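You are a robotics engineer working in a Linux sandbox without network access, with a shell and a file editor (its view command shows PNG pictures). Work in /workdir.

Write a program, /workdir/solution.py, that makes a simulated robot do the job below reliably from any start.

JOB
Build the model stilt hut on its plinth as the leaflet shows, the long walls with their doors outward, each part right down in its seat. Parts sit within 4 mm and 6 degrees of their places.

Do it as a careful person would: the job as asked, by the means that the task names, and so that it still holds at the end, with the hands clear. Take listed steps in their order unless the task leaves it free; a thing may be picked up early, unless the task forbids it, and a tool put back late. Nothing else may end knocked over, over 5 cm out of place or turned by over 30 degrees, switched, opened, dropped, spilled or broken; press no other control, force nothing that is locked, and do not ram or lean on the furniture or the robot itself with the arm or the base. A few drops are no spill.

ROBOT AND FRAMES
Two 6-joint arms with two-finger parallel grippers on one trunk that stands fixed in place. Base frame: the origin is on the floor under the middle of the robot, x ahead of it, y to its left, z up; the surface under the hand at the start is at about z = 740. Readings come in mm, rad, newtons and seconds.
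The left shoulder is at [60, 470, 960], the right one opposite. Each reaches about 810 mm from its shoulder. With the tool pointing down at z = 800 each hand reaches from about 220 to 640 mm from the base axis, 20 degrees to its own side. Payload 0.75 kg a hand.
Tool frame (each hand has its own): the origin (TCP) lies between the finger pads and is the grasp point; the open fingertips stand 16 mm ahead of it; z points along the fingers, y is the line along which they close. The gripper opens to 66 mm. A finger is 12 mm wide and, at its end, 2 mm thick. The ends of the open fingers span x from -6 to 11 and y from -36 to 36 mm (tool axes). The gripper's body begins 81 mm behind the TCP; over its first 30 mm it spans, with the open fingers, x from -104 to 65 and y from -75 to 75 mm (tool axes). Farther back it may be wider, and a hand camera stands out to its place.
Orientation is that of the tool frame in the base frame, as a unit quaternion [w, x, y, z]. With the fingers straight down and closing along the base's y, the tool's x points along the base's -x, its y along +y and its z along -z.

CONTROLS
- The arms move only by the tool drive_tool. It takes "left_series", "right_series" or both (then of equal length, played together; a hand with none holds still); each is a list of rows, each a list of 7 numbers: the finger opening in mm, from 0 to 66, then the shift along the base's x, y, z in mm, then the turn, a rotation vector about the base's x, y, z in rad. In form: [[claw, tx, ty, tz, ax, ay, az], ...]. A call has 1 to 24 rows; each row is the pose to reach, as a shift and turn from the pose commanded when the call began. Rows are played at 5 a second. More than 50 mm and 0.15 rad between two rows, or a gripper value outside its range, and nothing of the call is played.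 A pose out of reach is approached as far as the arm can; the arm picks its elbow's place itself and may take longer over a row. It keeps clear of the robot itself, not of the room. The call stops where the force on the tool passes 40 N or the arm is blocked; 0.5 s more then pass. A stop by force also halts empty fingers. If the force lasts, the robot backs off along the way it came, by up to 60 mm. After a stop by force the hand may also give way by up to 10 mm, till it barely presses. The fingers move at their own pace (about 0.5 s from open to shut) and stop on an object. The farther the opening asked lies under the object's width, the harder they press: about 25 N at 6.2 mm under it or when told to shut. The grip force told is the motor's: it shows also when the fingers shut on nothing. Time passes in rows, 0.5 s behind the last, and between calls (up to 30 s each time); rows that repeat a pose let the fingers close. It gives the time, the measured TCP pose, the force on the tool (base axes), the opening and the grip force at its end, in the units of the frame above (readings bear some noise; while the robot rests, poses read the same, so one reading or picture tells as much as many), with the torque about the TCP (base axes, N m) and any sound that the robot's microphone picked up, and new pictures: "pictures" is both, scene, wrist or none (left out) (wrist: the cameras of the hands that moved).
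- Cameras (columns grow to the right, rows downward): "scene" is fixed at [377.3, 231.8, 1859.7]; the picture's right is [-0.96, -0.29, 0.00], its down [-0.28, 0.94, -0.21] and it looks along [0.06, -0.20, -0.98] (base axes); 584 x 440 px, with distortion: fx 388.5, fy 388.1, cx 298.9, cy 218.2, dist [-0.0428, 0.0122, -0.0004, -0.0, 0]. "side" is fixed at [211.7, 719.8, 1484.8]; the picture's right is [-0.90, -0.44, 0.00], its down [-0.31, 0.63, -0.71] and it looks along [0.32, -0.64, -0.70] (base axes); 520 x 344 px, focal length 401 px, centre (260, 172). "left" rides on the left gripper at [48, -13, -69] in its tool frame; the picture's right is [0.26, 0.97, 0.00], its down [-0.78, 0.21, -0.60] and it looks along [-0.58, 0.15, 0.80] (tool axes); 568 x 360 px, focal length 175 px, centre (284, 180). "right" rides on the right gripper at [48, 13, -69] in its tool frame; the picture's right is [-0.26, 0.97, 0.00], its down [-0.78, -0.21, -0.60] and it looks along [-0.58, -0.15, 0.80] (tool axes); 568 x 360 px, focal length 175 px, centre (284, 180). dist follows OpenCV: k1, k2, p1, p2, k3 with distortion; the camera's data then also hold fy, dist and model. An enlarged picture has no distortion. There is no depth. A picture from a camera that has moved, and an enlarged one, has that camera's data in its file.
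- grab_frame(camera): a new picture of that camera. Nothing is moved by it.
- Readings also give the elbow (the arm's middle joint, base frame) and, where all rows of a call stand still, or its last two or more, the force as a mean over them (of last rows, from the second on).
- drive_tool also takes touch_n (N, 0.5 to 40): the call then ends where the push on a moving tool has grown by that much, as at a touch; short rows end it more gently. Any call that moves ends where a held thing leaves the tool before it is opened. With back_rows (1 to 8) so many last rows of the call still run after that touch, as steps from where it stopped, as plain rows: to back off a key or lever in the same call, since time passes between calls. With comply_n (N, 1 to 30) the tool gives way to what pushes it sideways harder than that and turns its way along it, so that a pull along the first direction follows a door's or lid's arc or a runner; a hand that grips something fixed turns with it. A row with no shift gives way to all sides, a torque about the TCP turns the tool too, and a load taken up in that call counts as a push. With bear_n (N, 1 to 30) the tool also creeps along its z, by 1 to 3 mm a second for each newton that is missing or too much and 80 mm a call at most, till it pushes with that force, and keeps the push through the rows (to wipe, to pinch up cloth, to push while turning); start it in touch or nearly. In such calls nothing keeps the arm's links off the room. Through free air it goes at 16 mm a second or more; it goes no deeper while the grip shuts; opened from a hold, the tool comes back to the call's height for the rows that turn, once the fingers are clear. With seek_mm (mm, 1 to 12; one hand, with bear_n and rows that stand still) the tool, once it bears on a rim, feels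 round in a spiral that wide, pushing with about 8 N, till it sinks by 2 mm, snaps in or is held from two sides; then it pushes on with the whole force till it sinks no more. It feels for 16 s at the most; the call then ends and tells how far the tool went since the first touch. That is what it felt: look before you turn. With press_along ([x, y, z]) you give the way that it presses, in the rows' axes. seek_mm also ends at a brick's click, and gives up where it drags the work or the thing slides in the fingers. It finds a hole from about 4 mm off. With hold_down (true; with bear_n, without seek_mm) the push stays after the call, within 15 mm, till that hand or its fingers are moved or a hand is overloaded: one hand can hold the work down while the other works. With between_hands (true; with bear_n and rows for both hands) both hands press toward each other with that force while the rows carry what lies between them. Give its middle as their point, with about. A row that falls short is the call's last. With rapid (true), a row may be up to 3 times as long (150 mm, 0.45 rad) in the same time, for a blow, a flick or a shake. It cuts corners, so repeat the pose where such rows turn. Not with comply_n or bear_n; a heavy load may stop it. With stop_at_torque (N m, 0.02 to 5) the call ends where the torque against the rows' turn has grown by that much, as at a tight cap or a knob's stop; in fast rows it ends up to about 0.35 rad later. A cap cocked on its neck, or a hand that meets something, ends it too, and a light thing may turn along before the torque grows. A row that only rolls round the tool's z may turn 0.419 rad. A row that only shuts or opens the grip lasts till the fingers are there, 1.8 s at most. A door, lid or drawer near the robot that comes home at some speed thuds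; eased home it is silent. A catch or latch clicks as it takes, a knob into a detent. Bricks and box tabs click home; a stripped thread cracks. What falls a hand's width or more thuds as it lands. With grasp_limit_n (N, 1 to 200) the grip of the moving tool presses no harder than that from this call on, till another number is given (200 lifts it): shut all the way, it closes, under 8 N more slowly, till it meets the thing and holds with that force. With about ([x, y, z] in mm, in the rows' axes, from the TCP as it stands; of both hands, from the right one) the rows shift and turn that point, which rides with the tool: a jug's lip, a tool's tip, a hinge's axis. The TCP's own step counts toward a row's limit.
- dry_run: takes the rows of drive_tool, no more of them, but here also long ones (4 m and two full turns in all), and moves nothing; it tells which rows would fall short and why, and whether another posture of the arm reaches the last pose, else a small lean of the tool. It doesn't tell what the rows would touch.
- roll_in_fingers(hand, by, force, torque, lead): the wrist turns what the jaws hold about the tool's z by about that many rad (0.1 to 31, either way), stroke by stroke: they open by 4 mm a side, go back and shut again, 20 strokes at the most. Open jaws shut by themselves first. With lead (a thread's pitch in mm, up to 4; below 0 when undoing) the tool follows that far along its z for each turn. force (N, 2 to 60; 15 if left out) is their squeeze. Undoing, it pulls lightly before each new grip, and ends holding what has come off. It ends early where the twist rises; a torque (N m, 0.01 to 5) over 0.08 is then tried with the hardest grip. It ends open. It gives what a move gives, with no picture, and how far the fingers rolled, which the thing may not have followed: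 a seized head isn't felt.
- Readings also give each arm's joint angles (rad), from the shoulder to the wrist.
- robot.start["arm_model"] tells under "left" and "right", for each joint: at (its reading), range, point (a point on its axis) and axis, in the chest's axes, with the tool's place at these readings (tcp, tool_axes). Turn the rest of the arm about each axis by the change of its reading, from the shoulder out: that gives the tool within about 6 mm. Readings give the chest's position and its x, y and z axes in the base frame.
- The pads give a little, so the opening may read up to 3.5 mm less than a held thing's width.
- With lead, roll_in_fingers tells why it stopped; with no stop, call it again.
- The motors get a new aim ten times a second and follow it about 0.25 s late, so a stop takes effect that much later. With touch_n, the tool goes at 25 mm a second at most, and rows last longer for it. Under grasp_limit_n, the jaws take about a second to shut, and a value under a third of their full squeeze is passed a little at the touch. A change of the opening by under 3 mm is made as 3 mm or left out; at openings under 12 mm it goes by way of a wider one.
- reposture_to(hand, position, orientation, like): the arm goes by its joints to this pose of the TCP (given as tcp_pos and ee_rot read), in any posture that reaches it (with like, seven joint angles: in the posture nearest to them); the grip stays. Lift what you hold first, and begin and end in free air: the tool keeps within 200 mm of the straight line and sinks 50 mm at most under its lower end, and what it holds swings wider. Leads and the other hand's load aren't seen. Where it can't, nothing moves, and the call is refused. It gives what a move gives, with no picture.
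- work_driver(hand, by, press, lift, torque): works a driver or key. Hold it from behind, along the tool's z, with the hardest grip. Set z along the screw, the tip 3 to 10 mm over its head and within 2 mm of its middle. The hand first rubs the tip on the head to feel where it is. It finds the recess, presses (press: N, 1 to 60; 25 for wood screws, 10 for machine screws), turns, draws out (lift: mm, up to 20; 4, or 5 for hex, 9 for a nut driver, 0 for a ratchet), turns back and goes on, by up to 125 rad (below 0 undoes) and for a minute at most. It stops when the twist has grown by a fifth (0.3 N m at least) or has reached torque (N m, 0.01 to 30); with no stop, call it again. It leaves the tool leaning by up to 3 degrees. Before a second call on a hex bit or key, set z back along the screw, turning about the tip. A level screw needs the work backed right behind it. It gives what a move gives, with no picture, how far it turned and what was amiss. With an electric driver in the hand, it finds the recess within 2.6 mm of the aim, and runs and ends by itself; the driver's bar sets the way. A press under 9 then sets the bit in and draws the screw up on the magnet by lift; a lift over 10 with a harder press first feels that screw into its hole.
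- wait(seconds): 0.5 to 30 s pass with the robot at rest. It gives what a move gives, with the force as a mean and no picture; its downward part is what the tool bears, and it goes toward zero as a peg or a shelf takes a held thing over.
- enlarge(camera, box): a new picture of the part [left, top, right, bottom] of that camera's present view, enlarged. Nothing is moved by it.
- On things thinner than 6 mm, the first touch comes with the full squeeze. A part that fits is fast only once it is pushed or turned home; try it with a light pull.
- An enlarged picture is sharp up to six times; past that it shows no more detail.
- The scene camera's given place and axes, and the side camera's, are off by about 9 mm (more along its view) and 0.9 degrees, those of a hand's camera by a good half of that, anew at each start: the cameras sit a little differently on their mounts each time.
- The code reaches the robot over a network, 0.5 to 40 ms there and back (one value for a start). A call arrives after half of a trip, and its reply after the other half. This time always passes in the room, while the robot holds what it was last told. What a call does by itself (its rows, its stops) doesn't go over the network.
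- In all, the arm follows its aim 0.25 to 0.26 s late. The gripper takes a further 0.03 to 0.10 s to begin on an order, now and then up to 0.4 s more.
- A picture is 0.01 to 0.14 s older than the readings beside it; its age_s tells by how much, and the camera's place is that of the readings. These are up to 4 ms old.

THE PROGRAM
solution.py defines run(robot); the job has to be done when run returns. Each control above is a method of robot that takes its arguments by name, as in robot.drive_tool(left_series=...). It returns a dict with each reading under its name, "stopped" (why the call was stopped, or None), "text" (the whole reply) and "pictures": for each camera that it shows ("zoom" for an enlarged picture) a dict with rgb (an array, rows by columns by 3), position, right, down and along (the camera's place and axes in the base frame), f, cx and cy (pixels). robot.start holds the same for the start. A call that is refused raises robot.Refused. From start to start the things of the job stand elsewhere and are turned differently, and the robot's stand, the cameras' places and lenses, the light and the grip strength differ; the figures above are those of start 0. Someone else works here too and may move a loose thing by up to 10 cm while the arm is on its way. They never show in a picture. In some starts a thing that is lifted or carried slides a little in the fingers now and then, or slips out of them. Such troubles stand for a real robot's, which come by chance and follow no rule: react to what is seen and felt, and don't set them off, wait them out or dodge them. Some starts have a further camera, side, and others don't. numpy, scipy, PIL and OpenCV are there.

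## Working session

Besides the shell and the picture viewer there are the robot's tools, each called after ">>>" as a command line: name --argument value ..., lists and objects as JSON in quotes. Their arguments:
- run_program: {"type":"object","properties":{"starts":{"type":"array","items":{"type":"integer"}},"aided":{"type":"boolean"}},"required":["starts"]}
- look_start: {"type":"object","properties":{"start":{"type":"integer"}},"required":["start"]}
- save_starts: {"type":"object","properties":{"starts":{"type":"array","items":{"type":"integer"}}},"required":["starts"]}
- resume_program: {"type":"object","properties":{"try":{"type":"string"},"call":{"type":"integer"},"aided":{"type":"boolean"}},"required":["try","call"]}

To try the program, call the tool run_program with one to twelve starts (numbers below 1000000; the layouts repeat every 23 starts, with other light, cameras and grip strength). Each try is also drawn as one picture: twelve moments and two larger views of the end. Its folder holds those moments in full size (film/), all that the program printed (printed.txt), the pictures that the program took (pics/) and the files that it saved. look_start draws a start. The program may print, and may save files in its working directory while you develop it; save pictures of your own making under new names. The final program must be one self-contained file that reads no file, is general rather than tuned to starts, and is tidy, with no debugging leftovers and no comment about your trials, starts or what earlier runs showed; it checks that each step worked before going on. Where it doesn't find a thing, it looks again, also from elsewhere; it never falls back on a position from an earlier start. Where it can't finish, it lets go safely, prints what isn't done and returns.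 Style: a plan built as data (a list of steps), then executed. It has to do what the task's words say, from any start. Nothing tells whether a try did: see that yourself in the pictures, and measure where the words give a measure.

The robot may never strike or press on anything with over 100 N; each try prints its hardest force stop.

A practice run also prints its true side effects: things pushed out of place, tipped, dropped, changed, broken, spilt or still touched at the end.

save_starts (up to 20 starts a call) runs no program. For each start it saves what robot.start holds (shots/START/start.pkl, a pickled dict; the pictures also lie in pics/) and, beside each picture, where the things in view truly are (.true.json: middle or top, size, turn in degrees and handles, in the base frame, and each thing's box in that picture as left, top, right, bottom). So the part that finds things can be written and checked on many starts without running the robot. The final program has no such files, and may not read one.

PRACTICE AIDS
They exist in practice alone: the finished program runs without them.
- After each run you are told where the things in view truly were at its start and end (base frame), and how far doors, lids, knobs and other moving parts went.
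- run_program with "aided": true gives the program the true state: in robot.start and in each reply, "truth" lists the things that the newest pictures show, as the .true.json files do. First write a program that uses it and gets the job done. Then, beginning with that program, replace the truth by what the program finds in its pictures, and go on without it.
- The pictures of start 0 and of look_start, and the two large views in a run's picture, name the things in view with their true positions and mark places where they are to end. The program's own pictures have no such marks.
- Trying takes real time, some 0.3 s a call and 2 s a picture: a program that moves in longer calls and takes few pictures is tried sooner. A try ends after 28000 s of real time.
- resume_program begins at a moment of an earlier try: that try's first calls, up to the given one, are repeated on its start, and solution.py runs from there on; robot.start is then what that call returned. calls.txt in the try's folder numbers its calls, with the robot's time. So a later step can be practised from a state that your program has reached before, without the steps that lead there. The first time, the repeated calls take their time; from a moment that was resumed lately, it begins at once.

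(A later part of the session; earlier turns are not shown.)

```bash
cd /workdir && cat dev/m7_site.py dev/m8_plan.py
```

```text
from m6_arm import *
from tracing import note, show  # dev
# ---------------------------------------------------------------- what stands where


class Trouble(Exception):
    """Things aren't as they should be; the step has to begin again."""


def planar(body, shift, turn, rise=0.05, lean=0.05):
    """Covariance, in a body's own axes, of sliding and turning on a level surface."""
    axes = np.kron(np.eye(2), body.world[:3, :3])
    return axes.T @ spread(shift, turn, rise, lean) @ axes


def footprint(body):
    return cv2.convexHull(body.corners[:, :2].astype(np.float32))


def common_area(a, b):
    return cv2.intersectConvexConvex(footprint(a), footprint(b))[0]


class Site:
    """The table and the things on it, as the cameras show them."""

    def __init__(self, robot):
        self.robot, self.lenses = robot, robot.start["pictures"]
        self.scene = Frame(camera_pose(self.lenses["scene"]))
        self.table = Body("table", SHAPES["table"], upright(570, 0, TABLE_Z))
        self.things, self.refuted, self.suspects = [], [], []

    def named(self, *kinds):
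        return [thing for thing in self.things if thing.name in kinds]

    @property
    def plinth(self):
        return self.named("plinth")[0]

    def enlarge(self, camera, middle, zoom):
        size = np.array(self.lenses[camera]["rgb"].shape[1::-1])
        part = np.rint(size / zoom).astype(int)
        corner = np.clip(np.rint(middle - part / 2).astype(int), 0, size - part)
        return self.robot.enlarge(camera=camera, box=[*corner.tolist(), *(corner + part).tolist()])["pictures"]["zoom"]

    def panorama(self, camera, frame):
        """The tints of a sharp picture of as much of the table as a camera has in view."""
        whole = self.robot.grab_frame(camera=camera)["pictures"][camera]
        shot, distance = Shot(whole, frame), 1.1 * (frame.world[2, 3] - TABLE_Z)
        zoom = float(np.clip(distance / shot.f, 2, 3.5))
        area = [(x, y, 0) for x in range(-340, 341, 20) for y in range(-700, 701, 20)]
        wanted = shot.project(apply(self.table.world, area + [(x, y, 260) for x in (200, 280) for y in range(-300, 301, 20)]))
        pitch = 0.9 * shot.size / zoom
        wanted = wanted[shot.holds(wanted, 0.05 * shot.size * (frame is not self.scene))]
        cells = np.unique((wanted - wanted.min(0)) // pitch, axis=0)
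        tiles = [self.enlarge(camera, wanted.min(0) + (cell + 0.5) * pitch, zoom) for cell in cells]
        return Tints(Shot(stitch(whole, tiles), frame), distance)

    def spots(self, pitch, anywhere):
        """Points all over the table before the leaflet; if anywhere, also on the things that stand there."""
        spots = apply(self.table.world, [(x, y, 0) for x in range(-296, 297, pitch) for y in range(-600, 601, pitch)])
        for leaflet in self.named("leaflet"):
            x, y, _ = apply(inverse(leaflet.world), spots).T
            spots = spots[(x < 0) | (abs(y) > leaflet.shape.high[1])]
        if not anywhere:
            return spots
        relief = Relief([thing for thing in self.things if thing.name != "leaflet"])
        levels = [np.c_[spots[:, :2], relief.heights(spots, margin)] for margin in (0, 14)]
        return np.vstack([levels[0], levels[1][levels[1][:, 2] > levels[0][:, 2] + 8]])

    def rate(self, tints, body):
        """Fits a body to the picture and tells how well its edges and colours agree, up to 2."""
        others = [thing for thing in self.things if thing is not body] + [self.table]
        doubt = planar(body, 4, 6) if body.parent is None else spread(0.5, 0.1, 0.05, 2)
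        fit = Fit([(tints.shot, [body])], {body: doubt}, others).search((3.0,), 300, 150).settle((6, 3))
        stamp = Stamp(tints.shot, body, others)
        return (fit.support(body)[0] + float(stamp.scores(tints, stamp.anchor[None])[0])) * min(1.0, 0.3 + stamp.in_view)

    def lacking(self, kind):
        return KIT.get(kind, 1) - len(self.named(kind))

    def find(self, tints, kind, anyhow=False, hidden_by=()):
        """Adds the missing things of a kind that the picture shows standing on the table or, if anyhow, resting in any way."""
        while self.lacking(kind):
            tints.cover(self.things + list(hidden_by), self.table)
            rests = RESTS[kind] if anyhow else [STANDING]
            spots = self.spots(8 if kind == "plinth" else 4, anyhow)
            places = likely_poses(tints, kind, rests, spots, 3 + 2 * len(rests) + 3 * self.lacking(kind))
            if kind == "flag":
                places += [place @ upright(0, 0, 0, turn * DEG) for place in places[:1] for turn in range(15, 360, 15) if place[2, 2] > 0.99]
            if not self.adopt(tints, kind, [Body(kind, SHAPES[kind], place) for place in places], 0.85):
                return

    def find_in_rack(self, tints):
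        for rack in self.named("rack") if self.lacking("stilt") else ():
            tints.cover([], self.table)
            self.adopt(tints, "stilt", [Body("stilt", SHAPES["stilt"], pose((46 * i, 0, RACK_FLOOR)), rack) for i in range(-2, 3)], 0.7)

    def adopt(self, tints, kind, hopefuls, least):
        """Takes the best rated of some bodies for real, as many as are missing; tells whether it took any."""
        rated = sorted(((self.rate(tints, body), body) for body in hopefuls), key=lambda item: -item[0])
        note(kind, [(round(r, 2), *b.world[:3, 3].round().astype(int).tolist(), round(lean_of(b.world) / DEG)) for r, b in rated[:self.lacking(kind) + 2]])  # dev
        before = len(self.things)
        for rating, body in rated:
            if rating > max(least, 0.7 * rated[0][0]) and self.lacking(kind) and not self.clashes(body):
                self.things.append(body)
                body.sure = rating > least + 0.45
                body.rating = rating  # dev
        return len(self.things) > before

    def clashes(self, body):
        """Whether a body would be where another one is, or where a closer look has shown none."""
        bottom = body.corners[:, 2].min()
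        rivals = [other for other in self.things if not body.rides_on(other) and other.corners[:, 2].max() > bottom + 12]
        overlaps = (common_area(body, other) / cv2.contourArea(footprint(body)) for other in rivals)
        return (max(overlaps, default=0) > (0.15 if bottom < TABLE_Z + 10 else 0.6)
                or any(other.name == body.name and abs(other.corners - body.corners).max() < 5 for other in self.refuted))

    def forget(self, body):
        self.things = [thing for thing in self.things if not thing.rides_on(body)]

    def follow_plinth(self, tints):
        """Finds the plinth again, with what stands on it, if it has been moved."""
        plinth, given = self.plinth, self.plinth.local
        tints.cover([], self.table)
        best = self.rate(tints, plinth), plinth.local
        for plinth.local in likely_poses(tints, "plinth", [STANDING], self.spots(8, False), 8) if best[0] < 1.4 else ():
            best = max(best, (self.rate(tints, plinth), plinth.local), key=lambda item: item[0])
        note("  plinth", best[0], gap_between(given, best[1]) * [1, 1, 1, 57, 57, 57])  # dev
        plinth.local = best[1] if norm(best[1][:3, 3] - given[:3, 3]) > 3 else given

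    def check(self, tints):
        """Follows the things off the plinth, and forgets those that the picture doesn't bear out."""
        tints.cover([], self.table)
        for thing in [thing for thing in self.things if thing.name != "leaflet" and not thing.rides_on(self.plinth)]:
            given, corners = thing.local, thing.corners
            hidden = Stamp(tints.shot, thing, self.things).in_view < 0.5
            rating = self.rate(tints, thing) + 0.2 * (thing.parent is not None)
            if hidden or abs(thing.corners - corners).max() < 4:
                thing.local = given
            if rating < 0.8 and not hidden:
                note("  gone", thing.name, thing.world[:3, 3], rating)  # dev
                self.forget(thing)
            elif rating < 1.1:
                thing.sure = False

    def complete(self, tints, hidden_by=()):
        """Looks for all that is missing."""
        self.find(tints, "rack", False, hidden_by)
        self.find_in_rack(tints)
        for kind in KIT:
            self.find(tints, kind, True, hidden_by)
        show("review", Fit([(tints.shot, self.things + [self.table])], {}).settle((3,)))  # dev

    @property
    def whole(self):
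        return not any(map(self.lacking, KIT))

    def find_leaflet(self, shot):
        """Tries the stand all along the back of the table and keeps the place where its rim shows best."""
        leaflet = Body("leaflet", SHAPES["leaflet"], self.table.world @ upright(90, 0, 0))
        corners = leaflet.shape.solids[0].corners[[0, 3, 7, 4]]
        rim = np.concatenate([np.linspace(a, b, 40)[2:-2] for a, b in zip(corners, np.roll(corners, -1, 0))]).reshape(4, -1, 3)
        places = [self.table.world @ upright(x, y, 0, yaw * DEG)
                  for x in range(20, 170, 5) for y in range(-250, 251, 6) for yaw in range(-6, 7, 2)]
        pixels = shot.project(np.einsum("nij,skj->nski", np.array(places), np.c_["-1", rim, np.ones((4, 36, 1))])[..., :3])
        across = unit(pixels[:, :, -1:] - pixels[:, :, :1])[..., ::-1] * (1, -1)
        slopes = [look_up(image, pixels.reshape(len(places), -1, 2)).reshape(-1, 4, 36, 3) for image in shot.slope(3.0)[:2]]
        change = np.linalg.norm(slopes[0] * across[..., :1] + slopes[1] * across[..., 1:], axis=-1)
        scores = np.sqrt((change / (change + 0.1)).mean(2) + 0.05).sum(1)
        results = []
        for i in np.argsort(-scores)[:12]:
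            leaflet.local = places[i]
            fit = Fit([(shot, [leaflet])], {leaflet: planar(leaflet, 4, 1)}, self.things + [self.table]).settle((8, 4))
            results.append((fit.support(leaflet)[0] + scores[i], leaflet.local))
        note("leaflet", [(round(float(r), 2), *m[:2, 3].round().tolist()) for r, m in results[:5]])  # dev
        leaflet.local = max(results, key=lambda item: item[0])[1]
        self.things.append(leaflet)

    def level_camera(self, shot):
        """Corrects the scene camera's height and lean by the known sizes of the things, which all stand on the table."""
        things = [thing for thing in self.things if thing.name != "leaflet"]
        free = {thing: planar(thing, 15, 2) for thing in things if thing.parent is None}
        free[self.scene] = planar(self.scene, 0.1, 0.01, 10, 0.7)
        Fit([(shot, things)], free, self.things + [self.table]).settle((6, 3, 3))

    def first_survey(self):
        tints = self.panorama("scene", self.scene)
        self.table.local = tints.table_pose()
        for kind in ("plinth", "rack"):
            self.find(tints, kind)
        if self.lacking("plinth"):
            raise Trouble("the plinth isn't to be seen")
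        self.level_camera(tints.shot)
        self.table.local = tints.table_pose()
        self.find_leaflet(tints.shot)
        self.find_in_rack(tints)
        for kind in KIT:
            if kind != "stilt":
                self.find(tints, kind)
        self.level_camera(tints.shot)
        self.table.local = tints.table_pose()
        show("survey", Fit([(tints.shot, self.things + [self.table])], {}).settle((3,)))  # dev

    def hand_shot(self, arm, target=None, zoom=1.0):
        """A picture from a hand's camera, enlarged round a point if one is given."""
        if target is None:
            return Shot(self.robot.grab_frame(camera=arm.name)["pictures"][arm.name], arm.camera)
        middle = Shot(self.lenses[arm.name], arm.camera).project(target)
        return Shot(self.enlarge(arm.name, middle, zoom), arm.camera)

    def sight_fingers(self, arm):
        """Finds how the camera sits on the hand from the outline of the fingers."""
        shot = self.hand_shot(arm, apply(arm.hand.world, (0, 0, 0)), 2.0)
        free = {arm.camera: arm.truth.doubt(None) + spread(0.3, 0.1)}
        fit = Fit([(shot, arm.fingers)], free, [self.table]).search((12.0, 6.0, 3.0)).settle((8, 4, 3))
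        support = fit.support(*arm.fingers)[0]
        show("fingers", fit)  # dev
        if support > 0.6:
            arm.truth.learn(None, *fit.evidence(arm.camera, spread(0.15, 0.1)))
        arm.update()
        return support > 0.6

    def sight_room(self, arm):
        """Finds where a hand truly is from the things that its camera sees."""
        shot, best = self.hand_shot(arm), (0.0, None)
        things, doubt = [thing for thing in self.things if thing.name != "leaflet"], arm.truth.doubt(arm.q) + spread(1, 0.3)
        given, random = arm.camera.world, np.random.default_rng(1)
        for attempt in range(8):
            shot.frame = Frame(given @ nudge(random.multivariate_normal(np.zeros(6), doubt) * (attempt > 0)))
            fit = Fit([(shot, things)], {shot.frame: doubt}, self.things + arm.fingers + [self.table])
            support, count = fit.search((8.0, 5.0, 3.0)).settle((10, 4, 3)).support(*things)
            if support > best[0] and count > 60:
                best = support, fit.evidence(shot.frame, spread(0.4, 0.08))
            if best[0] > 0.68:
                break
        show("room", fit)  # dev
        note("room", attempt, round(best[0], 2), best[1] and twist_between(given, best[1][0]) * [1, 1, 1, 57, 57, 57])  # dev
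        if best[0] > 0.55:
            arm.truth.learn(arm.q, *best[1])
        arm.update()
        return best[0] > 0.55
from m7_site import *
# ---------------------------------------------------------------- room for the hand

FINGER_RINGS = [(16, -2.6, 7.3, 0.2, 1.75), (-24, -16.1, 16.5, 0.2, 19.5), (-52, -27, 27, 0.2, 29), (-78, -25, 25, 0.2, 39)]
REACH = 597.0
SPARE_ANGLE = np.array([0.07, 0.04, 0.07, 0.07, 0.07, 0.07])


def skin(x0, x1, y0, y1, z0, z1, pitch):
    """Points all over a box."""
    lines = [np.linspace(a, b, math.ceil(abs(b - a) / pitch) + 1) for a, b in ((x0, x1), (y0, y1), (z0, z1))]
    points = np.stack(np.meshgrid(*lines), -1).reshape(-1, 3)
    on_face = ((points == (x0, y0, z0)) | (points == (x1, y1, z1)))[:, :2 + (z0 != z1)]
    return points[on_face.any(1)]


def finger_points():
    rings, heights = np.array(FINGER_RINGS[::-1]), (16, 13, 9, 5, 0, -5, -11, -17, -24, -31, -38, -45, -52, -60, -69, -78)
    one = np.vstack([skin(*(np.interp(z, rings[:, 0], column) for column in rings.T[1:]), z, z, 6 - z / 12) for z in heights])
    return np.vstack([one, one * (1, -1, 1)])


def palm_points(side):
    boxes = [(-32, 28, -79, 79, -108, -78), (28, 64, -13 * side - 13, -13 * side + 13, -97, -70),
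             (-112, -58, -27, 27, -139, -99), (-58, 22, -34, 34, -139, -108), (-34, 34, -38, 38, -235, -139)]
    return np.vstack([skin(*b, 16 if b[5] > -139 else 25) for b in boxes])


FINGER_POINTS, PALM_POINTS = finger_points(), {side: palm_points(side) for side in BOTH}


def placed_fingers(tools, openings):
    apart = np.sign(FINGER_POINTS[:, 1:2]) * (np.reshape(openings, (-1, 1)) / 2 * tools[:, :3, 1])[:, None]
    return placed(tools, FINGER_POINTS) + apart


def forearms(arm, tools):
    """Points along the forearm for each tool pose."""
    wrist, lift = tools[:, :3, 3] - HAND_LENGTH * tools[:, :3, 2], arm.truth.joints(tools)[:, 1:2]
    outward, (a, _, b) = unit((wrist - arm.shoulder[:3, 3]) * (1, 1, 0)), UPPER_ARM
    elbow = arm.shoulder[:3, 3] + outward * (a * np.cos(lift) + b * np.sin(lift)) + UP * (b * np.cos(lift) - a * np.sin(lift))
    return np.linspace(wrist, elbow, 10, axis=1)


def hand_lift(relief, arm, tools, openings, margin):
    """By how much a hand has to rise from each pose to keep a margin from everything."""
    return np.max([relief.lift(placed_fingers(tools, openings), margin, 1.0), relief.lift(forearms(arm, tools), 44, 45),
                   relief.lift(placed(tools, PALM_POINTS[arm.side]), 8 if margin < 4 else 12, 2 + margin)], axis=0)


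def strain(arm, tools, caution=1.0):
    """The cost of tool poses to an arm: infinite out of reach, high near the ends of the joints' ranges."""
    q = arm.truth.joints(tools) + arm.truth.zero
    room = np.minimum(q - LOWEST, HIGHEST - q)
    room[..., 4] = np.minimum(room[..., 4], q[..., 4] - 0.15)
    wrist = tools[..., :2, 3] - HAND_LENGTH * tools[..., :2, 2] - arm.shoulder[:2, 3]
    cost = 1.5 * np.exp(-np.maximum(room, 0) / 0.17).sum(-1) + 0.5 * (np.arccos(np.clip(-tools[..., 2, 2], -1, 1)) / (45 * DEG)) ** 2
    return np.where((room > caution * SPARE_ANGLE).all(-1) & (np.linalg.norm(wrist, axis=-1) > 170), cost, np.inf)


def raised(tools, heights):
    tools = tools.copy()
    tools[..., 2, 3] += heights
    return tools


def lifted(arm, tool, height):
    """A tool pose raised, and drawn toward the shoulder as far as it takes to keep it in reach."""
    tool = raised(tool, height)
    wrist = tool[:3, 3] - HAND_LENGTH * tool[:3, 2] - arm.truth.shoulder[:3, 3]
    excess = norm(wrist[:2]) - math.sqrt(REACH ** 2 - wrist[2] ** 2)
    return shifted(tool, -max(excess, 0) * unit(wrist * (1, 1, 0)))


def rate_tools(arm, relief, tools, openings, rise, spare=0.0, caution=1.0):
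    """Costs of tool poses that the hand has to leave straight upward, and how far above each it may have to stay."""
    keys = np.round(np.c_[tools.reshape(-1, 16), openings] + 0.00123, 2)
    first, back = np.unique(keys, axis=0, return_index=True, return_inverse=True)[1:]
    tools, openings, back = tools[first], np.minimum(openings[first], WIDEST), back.ravel()
    cost, lift = np.maximum(strain(arm, tools, caution), strain(arm, raised(tools, rise), caution)), np.zeros(len(tools))
    rows = np.flatnonzero(np.isfinite(cost))
    extra = np.full(len(tools), np.inf)
    for margin, penalty in ((0, 4.0), (1, 2.5), (2, 1.2), (4, 0.4), (7, 0.0))[2 * (caution == 1):]:
        needed = np.maximum(hand_lift(relief, arm, tools[rows], openings[rows], margin), 0)
        rows, needed = rows[needed <= spare], needed[needed <= spare]
        price = penalty + 0.5 * (needed > 0) + 1.5 * needed / max(spare, 1)
        better = price < extra[rows]
        extra[rows[better]], lift[rows[better]] = price[better], needed[better]
    return (cost + extra)[back], lift[back]


# ---------------------------------------------------------------- grasps

TILTS = np.array([0, 12, 23, 32, 40, 46, 51, 57]) * DEG
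PAD = np.array([(2.35 + x - 0.06 * (16 - z), 0, z) for z in np.arange(-5, 16, 2.0) for x in np.arange(-11, 12, 2.0)
                if abs(x) < 5 + 0.28 * (16 - z)])
TIP, PAD_MIDDLE = np.array([2.35, 0, 16]), np.array([1.5, 0, 7])


def grip(axis, x, y, z, yaw=0.0, at=(0, 0)):
    """A box of a part whose two faces across this axis take the finger pads."""
    low, high = np.array([(-r, r) if np.isscalar(r) else r for r in (x, y, z)], float).T
    return upright(*at, 0, yaw) @ pose((low + high) / 2), (high - low) / 2, axis


GRIPS = dict(
    plinth=[grip(1, 4.5, 4, (PLINTH_TOP, PLINTH_TOP + 7), i * 30 * DEG, at) for i in range(6) for at in BOAT_PEGS + STAIR_PEGS],
    stilt=[grip(1, 5.6, 6.95, (22, 66), i * 15 * DEG) for i in range(12)],
    flag=[grip(1, 5.6, 6.9, (22, 60), i * 15 * DEG) for i in range(12)],
    beam=[grip(0, 8.95, 45, (0, BEAM_TOP))] + [grip(2, 8.95, y, (0, BEAM_TOP)) for y in (22, (34, 56.6), (-56.6, -34))],
    deck=[grip(1, 60, 28.15, (0, DECK_TOP))],
    wall=[grip(1, 29, 7.05, (0, WALL_TOP))] + [grip(2, x, 7.05, (0, WALL_TOP)) for x in (22, (34, 53.9), (-53.9, -34))]
    + [grip(1, x, (-7.05, 10.55), (0, 46)) for x in ((42, 53.9), (-53.9, -42))],
    end=[grip(axis, 6.95, 20.65, (0, 49)) for axis in range(3)],
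    railing=[grip(0, 5.85, 45, (24.1, 31.8)), grip(2, 5.85, 45, (0, 31.8)), grip(0, 8, 45, (0, 7.6))],
    roof=[grip(1, 27.6, 6.8, (33.9, 44.4)), grip(0, 27.85, 14, (0, 29)), grip(2, 27.6, 6.8, (0, 44.4))],
    boat=[grip(1, 20, 13, (0, 14.1)), grip(0, 13.8, 7.8, (14.1, 23.2)), grip(2, 13.8, 7.8, (0, 23.2))],
    stairs=[grip(0, 15, (-13, 30.2), (0, 29.6)), grip(0, 15, (4.5, 30.2), (20, 49.3))]
    + [grip(1, 15, (-30.2 + 8.66 * i, 30.2), (9.87 * i, 9.87 * (i + 1))) for i in range(2, 7)])


def poses_of(positions, rotations):
    poses = np.tile(np.eye(4), (len(positions), 1, 1))
    poses[:, :3, :3], poses[:, :3, 3] = rotations, positions
    return poses


def on_faces(kind, rest, centre, half, axis):
    """Tool poses with the pads on two faces of a resting part, with their widths and costs."""
    level = unit(np.cross(centre[:3, axis], UP))
    length, height = abs(level @ centre[:3, :3]) @ half, abs(centre[2, :3]) @ half
    bites = sorted({min(bite, 2 * height - 1.2) for bite in (9, 15, 24, 38)})
    steps = np.linspace(-1, 1, 2 * int(length // 11) + 1) * (length - 7) * (length >= 11)
    for tilt, way in itertools.product(np.union1d(-TILTS, TILTS), BOTH):
        closing = way * centre[:3, axis]
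        ahead = math.sin(tilt) * level + math.cos(tilt) * np.cross(centre[:3, axis], level)
        rotation = np.array([np.cross(closing, ahead), closing, ahead]).T
        lowest = (rotation @ TIP)[2] - 5 * abs(rotation[2, 0])
        spots = np.array([centre[:3, 3] + (step - rotation @ (2, 0, 8) @ level) * level + (height - bite - lowest) * UP
                          for step in steps for bite in bites])
        tools = poses_of(spots - np.outer((spots - centre[:3, 3]) @ closing, closing), rotation)
        pads = placed(tools, PAD)
        on = (abs(placed(inverse(centre), pads)) <= half + 1e-6).all(-1)
        area = 4.0 * on.sum(1)
        touch = (pads * on[..., None]).sum(1) / (on.sum(1)[:, None] + 1e-9)
        lever = np.linalg.norm(touch - apply(rest, SHAPES[kind].centre), axis=1)
        cost = 70 / (area + 1) + (lever / 36) ** 2
        yield tools[area > 30], np.full(len(tools), 2 * half[axis])[area > 30], cost[area > 30]


def clear_of_itself(kind, place, tools, openings):
    """Whether the hand can come down on a part at a place and leave it upward, for tool poses in the part's frame."""
    part, tools = Body(kind, SHAPES[kind], place), place @ tools
    relief = Relief([part], np.rint(part.middle[:2] - 120), (240, 240))
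    return (relief.lift(placed_fingers(tools, openings), 0, 0.5) < 0) & (relief.lift(placed(tools, PALM_POINTS[1]), 8, 4) < 0)


class Grasps:
    """Ways to hold a part: tool poses in its frame, widths, costs and the tool poses in which the fingers close."""

    def __init__(self, kind, tools, widths, costs, entries=None):
        self.kind, self.tools, self.widths, self.costs = kind, tools, widths, costs
        self.entries = tools if entries is None else entries

    @classmethod
    def of(cls, kind, rests, slant=0.2):
        """The grasps from above on a part in any of these resting poses, on faces that slant no more than so much."""
        found = [(inverse(rest) @ tools, widths, costs) for rest in rests for centre, half, axis in GRIPS[kind]
                 if abs((rest @ centre)[2, axis]) < slant for tools, widths, costs in on_faces(kind, rest, rest @ centre, half, axis)]
        return cls(kind, *(np.concatenate(column) for column in zip((np.zeros((0, 4, 4)), [], []), *found)))

    def __len__(self):
        return len(self.tools)

    def some(self, rows):
        return Grasps(self.kind, self.tools[rows], self.widths[rows], self.costs[rows], self.entries[rows])

    def priced(self, extra):
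        return Grasps(self.kind, self.tools, self.widths, self.costs + extra, self.entries).some(np.isfinite(extra))

    def joined(self, others):
        columns = zip(*((g.tools, g.widths, g.costs, g.entries) for g in [self, *others]))
        return Grasps(self.kind, *map(np.concatenate, columns))

    def varied(self):
        """The cheapest grasp of each orientation."""
        order = np.argsort(self.costs)
        firsts = np.unique(np.round(self.tools[order, :3, :3] + 0.00123, 2), axis=0, return_index=True)[1]
        return self.some(order[np.sort(firsts)[:60]])

    def suited(self, rest, slant=0.2):
        """Those that can take the part or put it down in this resting pose."""
        heights = (rest @ self.tools)[:, 2]
        level = self.some((abs(heights[:, 1]) < slant) & (heights[:, 2] < -math.cos(62 * DEG)))
        return level.some(clear_of_itself(self.kind, rest, level.tools, level.widths + 2.4))

    def askew(self, place, lean, twist):
        """The narrow ones, begun with the hand leaning across the part or twisted; the closing fingers draw it into line."""
        narrow = self.some(self.widths < (20 if twist else 30))
        tools = place @ narrow.tools
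        turned = np.array([rot_z(twist) @ rot(lean * unit(np.cross(r[:, 1], UP))) @ r for r in tools[:, :3, :3]]).reshape(-1, 3, 3)
        entries = inverse(place) @ poses_of(tools[:, :3, 3] + (tools[:, :3, :3] - turned) @ PAD_MIDDLE, turned)
        askew = Grasps(self.kind, narrow.tools, narrow.widths, narrow.costs + 1 + 5 * abs(lean) + 5 * abs(twist), entries)
        return askew.some(clear_of_itself(self.kind, place, entries, narrow.widths + 9 + 18 * abs(twist)))


POINTINGS = np.array([rot_z(heading * DEG) @ rot_y(math.pi - tilt * DEG) @ rot_z(roll * DEG) for tilt in (0, 15, 28, 40)
                      for heading in range(0, 360, 20 if tilt else 360) for roll in range(0, 360, 30)])


def pointing_at(point):
    """Tool poses of many orientations with the shut fingertips at a point."""
    return poses_of(point - POINTINGS @ TIP, POINTINGS)
```

```bash
cd /workdir && cat dev/m9_hand.py
```

```text
from m8_plan import *
# ---------------------------------------------------------------- what one hand can do

FIRM, SOFT = 200, 1
DROOP = 16.0


def eased(first, last, rows):
    """So many steps between two sets of joint angles, shorter ones at both ends."""
    steps = np.minimum(np.minimum(np.arange(1, rows + 3), np.arange(rows + 2, 0, -1)), 3)
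    return list(first + np.outer(np.cumsum(steps) / steps.sum(), last - first))


def overlap(part, tool):
    """How far the fingertips reach down past the top of a part."""
    return part.corners[:, 2].max() - placed_fingers(tool[None], [20])[0, :, 2].min()


class Opening:
    """Where a seat's opening may truly be, sideways of where it is seen, given the tries that have missed it."""

    GUESSES = np.array([(x, y, 0) for x in range(-9, 10) for y in range(-9, 10)]) / 3

    def __init__(self, seat):
        self.gates, self.push, self.inside = seat.gates, seat.push, seat.gates[-1][0] - 3.2
        self.odds = (1 + np.square(self.GUESSES).sum(1) / 4) ** -3

    def passes(self, offsets, play):
        return 1 / (1 + np.square((self.GUESSES - offsets[..., None, :])[..., :2] / play).sum(-1) ** 2)

    def likeliest(self):
        return self.GUESSES[(math.prod(self.passes(self.GUESSES, play) for _, play in self.gates) @ self.odds).argmax()]

    def missed(self, offset, height):
        """Takes in that a try at an offset has ended at a height; tells whether one of the gates accounts for that."""
        if height > self.gates[0][0] + 3:
            return False
        for level, play in self.gates:
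            through = height < level - 2.2 and level > self.gates[-1][0]
            self.odds *= 0.1 + (self.passes(offset, play) if through else 1 - self.passes(offset, play))
            if not through:
                return True


class Hand(Arm):
    def __init__(self, site, name):
        super().__init__(site.robot, name)
        self.site, self.held, self.squeeze = site, None, FIRM
        self.parking = self.aimed((80, 250, 1080), -85, 0, 0)

    def aimed(self, position, heading, tilt, roll):
        """A tool pose given for the left hand, in degrees, mirrored for the right one."""
        s = self.side
        return pose(np.multiply(position, (1, s, 1)), rot_z(s * heading * DEG) @ rot_y(math.pi - tilt * DEG) @ rot_z(s * roll * DEG))

    def relief(self, *without):
        return Relief([thing for thing in self.site.things if thing is not self.held and thing not in without] + [PLATFORM])

    def intrusion(self, relief, tools, margin, opening=0.0, droop=1.0):
        """By how much the hand and what it holds, which may slide down by so much, would have to rise to be clear at each pose."""
        need = hand_lift(relief, self, tools, np.full(len(tools), max(self.width, opening)), margin)
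        if self.held:
            need = np.maximum(need, relief.lift(placed(tools @ self.held.local, self.held.shape.start), margin, droop))
        return need

    # ---- moving

    def send(self, commands, **options):
        stopped = super().send(commands, **options)
        if self.held and self.width < 3:
            part, self.held = self.held, None
            self.site.forget(part)
            raise Trouble(f"the {part.name} has slipped out of the fingers")
        return stopped

    def crossing(self, first, last):
        tools = [self.kinematics.forward(q) for q in np.linspace(first, last, 9)]
        gaps = np.array([gap_between(a, b) for a, b in zip(tools, tools[1:])])
        pace = max(np.linalg.norm(gaps[:, :3], axis=1).max() / 42, np.linalg.norm(gaps[:, 3:], axis=1).max() / 0.125)
        return eased(first, last, math.ceil(8 * pace))

    def route(self, goal, opening):
        """Joint angles that lead up, and those that lead across and down to a pose, no higher than it takes to clear everything."""
        relief, ends = self.relief(), (self.hand.world, goal)
        for level in np.arange(min(end[2, 3] for end in ends), 1150, 12):
            rises = [np.linspace(0, h, math.ceil(h / 14) + 1) for h in (max(level - end[2, 3], 0) for end in ends)]
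            up, down = (np.array([lifted(self, end, h) for h in rise]) for end, rise in zip(ends, rises))
            first, last = (np.clip(self.joints(leg), LOWEST, HIGHEST) for leg in (up, down))
            across = self.crossing(first[-1], last[-1])
            tools = np.array([self.truth.tool(q) for q in np.linspace(first[-1], last[-1], 2 * len(across))])
            drawn_in = [tool for tool in down if norm(tool[:2, 3] - goal[:2, 3]) > 2]
            if (self.intrusion(relief, tools, 12, opening, DROOP).max() < -8
                    and (not drawn_in or self.intrusion(relief, np.array(drawn_in), 2, opening).max() < 0)):
                return [*first[1:], *first[1:][-1:]], [*across, *last[1:][-1:], *last[-2::-1]]
        raise Trouble("there is no free way for the hand")

    def travel(self, goal, opening=None):
        """Goes to a pose over all that stands in between; the fingers take a new opening once they are up."""
        opening = self.opening if opening is None else float(np.clip(opening, 0, WIDEST))
        (up, onward), self.bias = self.route(goal, opening), np.eye(4)
        if up and opening != self.opening:
            self.unhindered(self.follow(up))
            up = []
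        self.opening = opening
        self.unhindered(self.follow(up + onward, hold=1))

    def unhindered(self, stopped):
        if stopped:
            raise Trouble(f"the {self.name} hand was stopped on its way")

    def move(self, goal, pace=5.0, learn=True):
        """Moves the tool along a straight line, by so many mm a row."""
        start = self.hand.world
        gap = gap_between(start, goal)
        count = math.ceil(max(norm(gap[:3]) / pace, norm(gap[3:]) / 0.05, 0.1))
        self.unhindered(self.follow([self.joints(blend(start, goal, (i + 1) / count)) for i in range(count)], learn))

    def rise(self, height):
        self.move(lifted(self, self.hand.world, height), learn=False)

    def care(self, points):
        """How much each shift and turn of the tool matters when these points of it have to meet their places."""
        return 1 / np.array([0.4, 0.4, 1.2, 0.7 * DEG, 0.7 * DEG, min(0.8 * DEG, 0.8 / (norm(points[0] - points[-1]) + 1))])

    def miss(self, goal, points):
        return np.linalg.norm((apply(goal, points) - apply(self.hand.world, points))[:, :2], axis=1).max()

    def hover(self, goal, points, within, tries=4):
        """Creeps down to a pose till some points of the tool lie near enough to their places sideways."""
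        while tries > 0:
            above = self.hand.world[2, 3] - goal[2, 3]
            if self.miss(goal, points) < within and -1.5 < above < 1.5:
                return
            self.unhindered(self.creep(raised(goal, 0.45 * above * (above > 5)), points.mean(0), self.care(points)))
            tries -= above < 5 or self.hand.world[2, 3] - goal[2, 3] > 0.85 * above
            note("  hover", self.miss(goal, points), self.hand.world[2, 3] - goal[2, 3])  # dev

    def lower(self, goal, points, past=0.0, push=6.5):
        """Goes down in short steps to a pose or so far past it; tells how far above it the hand has come to rest."""
        above = aim = self.hand.world[2, 3] - goal[2, 3]
        for _ in range(30):
            if above < 0.7 - past or above - aim >= push or aim <= -past - 3.5:
                break
            before, aim = above, max(min(aim, above) - 3.0, min(-past, aim - 1.5))
            stopped = self.creep(raised(goal, aim), points.mean(0), self.care(points) * (1, 1, 2, 1, 1, 1), learn=False)
            above = self.hand.world[2, 3] - goal[2, 3]
            note("  lower", aim, apply(self.hand.world, points.mean(0)) - apply(goal, points.mean(0)), gap_between(goal, self.hand.world)[3:] / DEG, np.array(self.reply[self.name + "_contact_force"]), stopped)  # dev
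            if stopped:
                break
            if above > before + 1:
                aim = above
        return above

    def haul(self, shift):
        """Drags what the fingers hold across the table, leading the soft joints by the pull that it takes."""
        start, way, pull = self.hand.world, unit(shift), 3 * unit(shift)
        for _ in range(int(norm(shift) / 2) + 20):
            done = (self.hand.world[:3, 3] - start[:3, 3]) @ way
            if done > norm(shift) - 1.5 or norm(pull) > 22 or self.width < 3:
                break
            goal = shifted(start, min(done + 4, norm(shift)) * way)
            q = self.joints(goal)
            lead = self.slack.lead(np.sign(self.joints(shifted(goal, way)) - q))
            self.unhindered(self.send([q + lead + pull @ self.kinematics.jacobian(q)[:3] / STIFFNESS] * 2))
            pull += np.clip(0.25 * (goal[:3, 3] - self.hand.world[:3, 3]), -1, 1)
            note("  haul", done, pull, gap_between(goal, self.hand.world) * [1, 1, 1, 57, 57, 57], self.width, np.array(self.reply[self.name + "_contact_force"]))  # dev
        self.relax()

    def relax(self):
        """Stops pushing on what the hand touches."""
        self.send([self.q + self.slack.leads(np.zeros(6), self.commanded - self.q)])

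    def set_opening(self, opening):
        self.opening = float(np.clip(opening, 0, WIDEST))
        self.send([self.commanded] * 2)

    def set_squeeze(self, newtons):
        if newtons != self.squeeze:
            self.squeeze = newtons
            self.send([self.commanded] * 4, grasp_limit_n=newtons)

    def park(self):
        if norm(self.hand.world[:3, 3] - self.parking[:3, 3]) > 60:
            self.travel(self.parking)

    # ---- looking

    def look(self, point, sought, *doubts):
        """Corrects the poses of the hand, of the things near a point and, within the first doubt that will do, of the sought one.

        Tells how well the sought one's edges agree, and notes other things whose edges don't."""
        site = self.site
        shots = [site.hand_shot(self), site.hand_shot(self, point, 2.2)]
        known = [thing for thing in site.things if thing.name != "leaflet" and thing is not sought
                 and norm(thing.middle - point) < 170 + thing.shape.radius]
        others, given = site.things + self.fingers + [site.table], {thing: thing.local for thing in known + [sought]}
        free = {self.hand: spread(1.2, 0.3)}
        for thing in known:
            if thing.parent is None:
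                free[thing] = planar(thing, 1.0, 0.3) if thing is site.plinth else planar(thing, 2.0, 2.0)
            elif thing is not self.held:
                thing.local, free[thing] = thing.home, spread(0.5, 0.5, 0.3, 0.6)
        if known:
            Fit([(shots[0], known)], free, others).settle((6,))
        best = (-1.0,)
        for doubt in doubts:
            sought.local = given[sought]
            alone = Fit([(shot, [sought]) for shot in shots], {sought: doubt}, others, 3.0)
            support = alone.search((4.0, 2.0), 400, 200).settle((5, 3)).support(sought)[0]
            note("  alone", support, twist_between(given[sought], sought.local) * [1, 1, 1, 57, 57, 57])  # dev
            if support > best[0] + 0.06:
                best = support, sought.local, doubt
            if support > 0.9:
                break
        sought.local = given[sought]
        fit = Fit([(shot, known + [sought]) for shot in shots], {**free, sought: best[2]}, others)
        sought.local = best[1]
        support = fit.settle((4, 3)).support(sought)[0]
        show("look", fit)  # dev
        note("  each", [(t.name, t.parent is site.plinth, round(float(s), 2), int(n)) for t in known for s, n in [fit.support(t)] if n > 10 and s < 0.65])  # dev
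        amiss = [thing for thing in known for share, count in [fit.support(thing)] if count > 40 and share < 0.35]
        site.suspects += [thing for thing in amiss if thing not in site.suspects]
        for thing in amiss + [sought] * int(support < 0.45):
            thing.local = given[thing]
        seen, sought.doubt = self.hand.local, fit.covariance(sought)
        if fit.support(*known, sought)[0] > 0.55:
            self.truth.learn(self.q, self.camera.world, fit.covariance(self.hand) + spread(0.7, 0.15))
            self.bias = inverse(self.truth.tool(self.q)) @ seen
        self.update()
        note("  look", sought.name, np.array(fit.support(sought)), "all", np.array(fit.support(*known)), "bias", twist_between(np.eye(4), self.bias) * [1, 1, 1, 57, 57, 57], "sd", np.sqrt(np.diag(fit.covariance(sought))) * [1, 1, 1, 57, 57, 57])  # dev
        return support

    def behold(self, part, point, doubt):
        """Looks at a part that rests somewhere and may be so far off its pose, or askew; tells whether it is there."""
        level, askew = planar(part, doubt, 1.2 * doubt), planar(part, doubt, 1.2 * doubt, 0.7 * doubt, 1.3 * doubt)
        if part.parent is not None:
            level, askew = spread(0.7, 0.7), spread(0.7, 0.7, 0.3, doubt)
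        part.sure = self.look(point, part, level, askew) > 0.55
        part.home = part.local
        return part.sure

    def plain_view(self, tool):
        """A pose near this one in which the held part stands out well against what lies behind it."""
        part, site = self.held, self.site
        tools = np.array([lifted(self, shifted(tool, (x, y, 0)), z) for z in (0, 25) for x in (0, -24, 24) for y in (0, -24, 24)])
        fair = np.isfinite(strain(self, tools)) & (self.intrusion(self.relief(), tools, 7) < 0)
        shot = Shot(site.lenses[self.name], self.camera)
        outline = Outline(shot, [part], self.fingers)
        pixels = np.vstack([outline.pixel + step * outline.across for step in (-7, -3, 3, 7)])
        best = np.inf, tools[0]
        for option in tools[fair] if len(pixels) else ():
            shot.frame = Frame(option @ self.camera.local)
            behind = Hits(shot, [thing for thing in site.things if thing is not part], pixels).material
            alike = (behind != UNKNOWN) & (abs(PALETTE[behind] - PALETTE[part.shape.solids[0].material]).max(1) < 40)
            best = min(best, (alike.mean() + 0.0005 * norm(option[:3, 3] - tool[:3, 3]), option), key=lambda item: item[0])
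        return best[1]

    # ---- taking and putting

    def free_opening(self, relief, tool, width, most):
        """The widest opening up to so much over a width at which the fingers keep clear at a pose."""
        for extra in np.arange(most, 5, -2.0):
            opening = min(width + extra, WIDEST)
            if relief.lift(placed_fingers(tool[None], [opening]), 3, 0.0)[0] < 0:
                return opening
        return min(width + 5, WIDEST)

    def close_on(self, thing, entry, width, over):
        """Comes down from so far above a tool pose, given in a thing's frame, and shuts the fingers on so much of a width."""
        relief, pads = self.relief(thing), PAD_MIDDLE[None]
        opening = self.free_opening(relief, thing.world @ entry, width, 21)
        self.travel(lifted(self, thing.world @ entry, over + 22), opening)
        for doubt, height in ((5.0, over + 6), (1.5, min(over, 7))):
            if not self.behold(thing, apply(thing.world @ entry, PAD_MIDDLE), doubt):
                raise Trouble(f"the {thing.name} isn't where it was")
            if np.isinf(rate_tools(self, self.relief(thing), (thing.world @ entry)[None], np.array([width + 7]), 20, caution=0.4)[0][0]):
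                raise Trouble(f"there is no room to take the {thing.name} this way")
            self.hover(raised(thing.world @ entry, height), pads, 1.5)
        if self.lower(thing.world @ entry, pads) > 3:
            raise Trouble(f"the fingers don't get down to the {thing.name}")
        self.set_opening(0)
        note("  gripped", self.width, width, twist_between(thing.world @ entry, self.hand.world))  # dev
        if not -4.5 < self.width - width < 2.5:
            self.set_opening(opening)
            raise Trouble(f"the fingers don't hold the {thing.name}")

    def pick(self, part, grasp, entry, width):
        self.close_on(part, entry, width, overlap(part, part.world @ entry))
        off = twist_between(part.world @ entry, self.hand.world) * (1, 0, 1, 0, 1, 0)
        self.held, part.parent, part.local = part, self.hand, inverse(grasp @ nudge(off))
        part.doubt = self.play(0.7, 1.5, 0.3, 0.6) * (1 if np.allclose(grasp, entry) else 6)
        part.was = part.local  # dev
        self.rise(20)

    def play(self, shift, turn, across=0.1, askew=0.2):
        """The covariance of the held part's pose if it slides and turns so much between the pads."""
        sizes = [shift, across, shift, askew * DEG, turn * DEG, askew * DEG]
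        return carried(np.diag(np.square(sizes)), inverse(self.held.local) @ pose(PAD_MIDDLE))

    def holding(self, place):
        """The tool pose that puts the held part at a place."""
        return place @ inverse(self.held.local)

    def see_hold(self, *plays):
        """Finds how the part sits in the fingers now, having moved there by any of so many mm and degrees; tells whether it could."""
        part = self.held
        doubts = [part.doubt + self.play(*play) for play in plays]
        seen = self.look(apply(part.world, part.shape.middle * (1, 1, 0.3)), part, *doubts) > 0.45
        note("  in hand", twist_between(part.was, part.local) * [1, 1, 1, 57, 57, 57])  # dev
        return seen

    def check_hold(self, *plays):
        if not self.see_hold(*plays):
            raise Trouble(f"the {self.held.name} doesn't sit in the fingers as it should")
        if self.site.plinth in self.site.suspects:
            raise Trouble("the plinth isn't where it was")

    def bring(self, place):
        """Carries the held part to over a place and looks how it sits in the fingers."""
        self.travel(self.plain_view(lifted(self, self.holding(place), 16)))
        self.check_hold((0.1, 0.2), (4, 10))

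    def align(self, aim, feet, within):
        """Brings these points of the held part just over their places, in the pose that aim tells as the pictures show it."""
        self.move(lifted(self, self.holding(aim()), 12))
        self.hover(self.holding(raised(aim(), 6)), apply(self.held.local, feet), 2 * within, 2)
        self.check_hold((0.05, 0.1, 0.03, 0.05), (3, 6))
        self.hover(self.holding(raised(aim(), 2.2)), apply(self.held.local, feet), within)

    def sink(self, place, feet, past=0.0, push=6.5):
        """Lowers the held part to a place; tells how far above it it has come to rest."""
        return self.lower(self.holding(place), apply(self.held.local, feet), past, push)

    def peck(self, place, feet, opening):
        """Tries the held part on a seat, each time where its opening most likely is; tells how far above the place it ends."""
        part, inside = self.held, opening.inside
        for attempt in range(6):
            aim = place @ pose(opening.likeliest())
            if attempt:
                self.rise(2.5)
                self.hover(self.holding(raised(aim, max(height + 2.2, inside + 5))), apply(part.local, feet), 0.6, 3)
            height = self.sink(raised(aim, inside), feet, 0.0, opening.push) + inside
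            offset = (apply(inverse(place) @ part.world, feet) - feet).mean(0)
            note("  peck", opening.likeliest()[:2], offset, height)  # dev
            if height < inside + 1.5 or not opening.missed(offset, height):
                break
        return height

    def release(self):
        part = self.held
        self.relax()
        self.held = None
        part.attach(None)
        self.let_go(part)

    def let_go(self, part):
        self.set_opening(self.free_opening(self.relief(part), self.hand.world, self.width + 0.5, 17))
        self.set_squeeze(FIRM)
        self.rise(overlap(part, self.hand.world) + 8)

    def put_down(self, place):
        part, middle = self.held, self.held.shape.middle[None]
        self.bring(place)
        self.align(lambda: place, middle, 2.5)
        above = self.sink(place, middle, 1.5)
        note("  rests", above)  # dev
        self.release()
        part.local = place
        if not self.behold(part, part.middle, 3.0):
            raise Trouble(f"the {part.name} hasn't stayed where it was put")

    def feel_down(self, place):
        """Puts the held part down by touch, where it may not be seen well."""
        part = self.held
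        self.travel(lifted(self, self.holding(place), 45))
        self.see_hold((0.5, 1), (4, 10), (10, 25, 1, 3))
        self.move(lifted(self, self.holding(place), 25))
        self.sink(place, part.shape.middle[None], 10.0)
        self.release()
        part.local, part.sure = place, False

    def press(self, part, touch):
        """Pushes a part down to its home with the shut fingertips; touch is their pose in its frame."""
        self.travel(lifted(self, part.world @ touch, 25), 0.0)
        self.look(apply(part.world @ touch, TIP), part, spread(0.7, 0.7, 1, 1))
        self.hover(raised(part.world @ touch, 3), TIP[None], 1.2)
        rise = apply(part.local @ touch, TIP)[2] - apply(part.home @ touch, TIP)[2]
        above = self.lower(raised(part.world @ touch, -rise), TIP[None], 1.0, 5.5)
        note("  pressed", rise, above)  # dev
        self.rise(20)
        self.set_opening(30)
```

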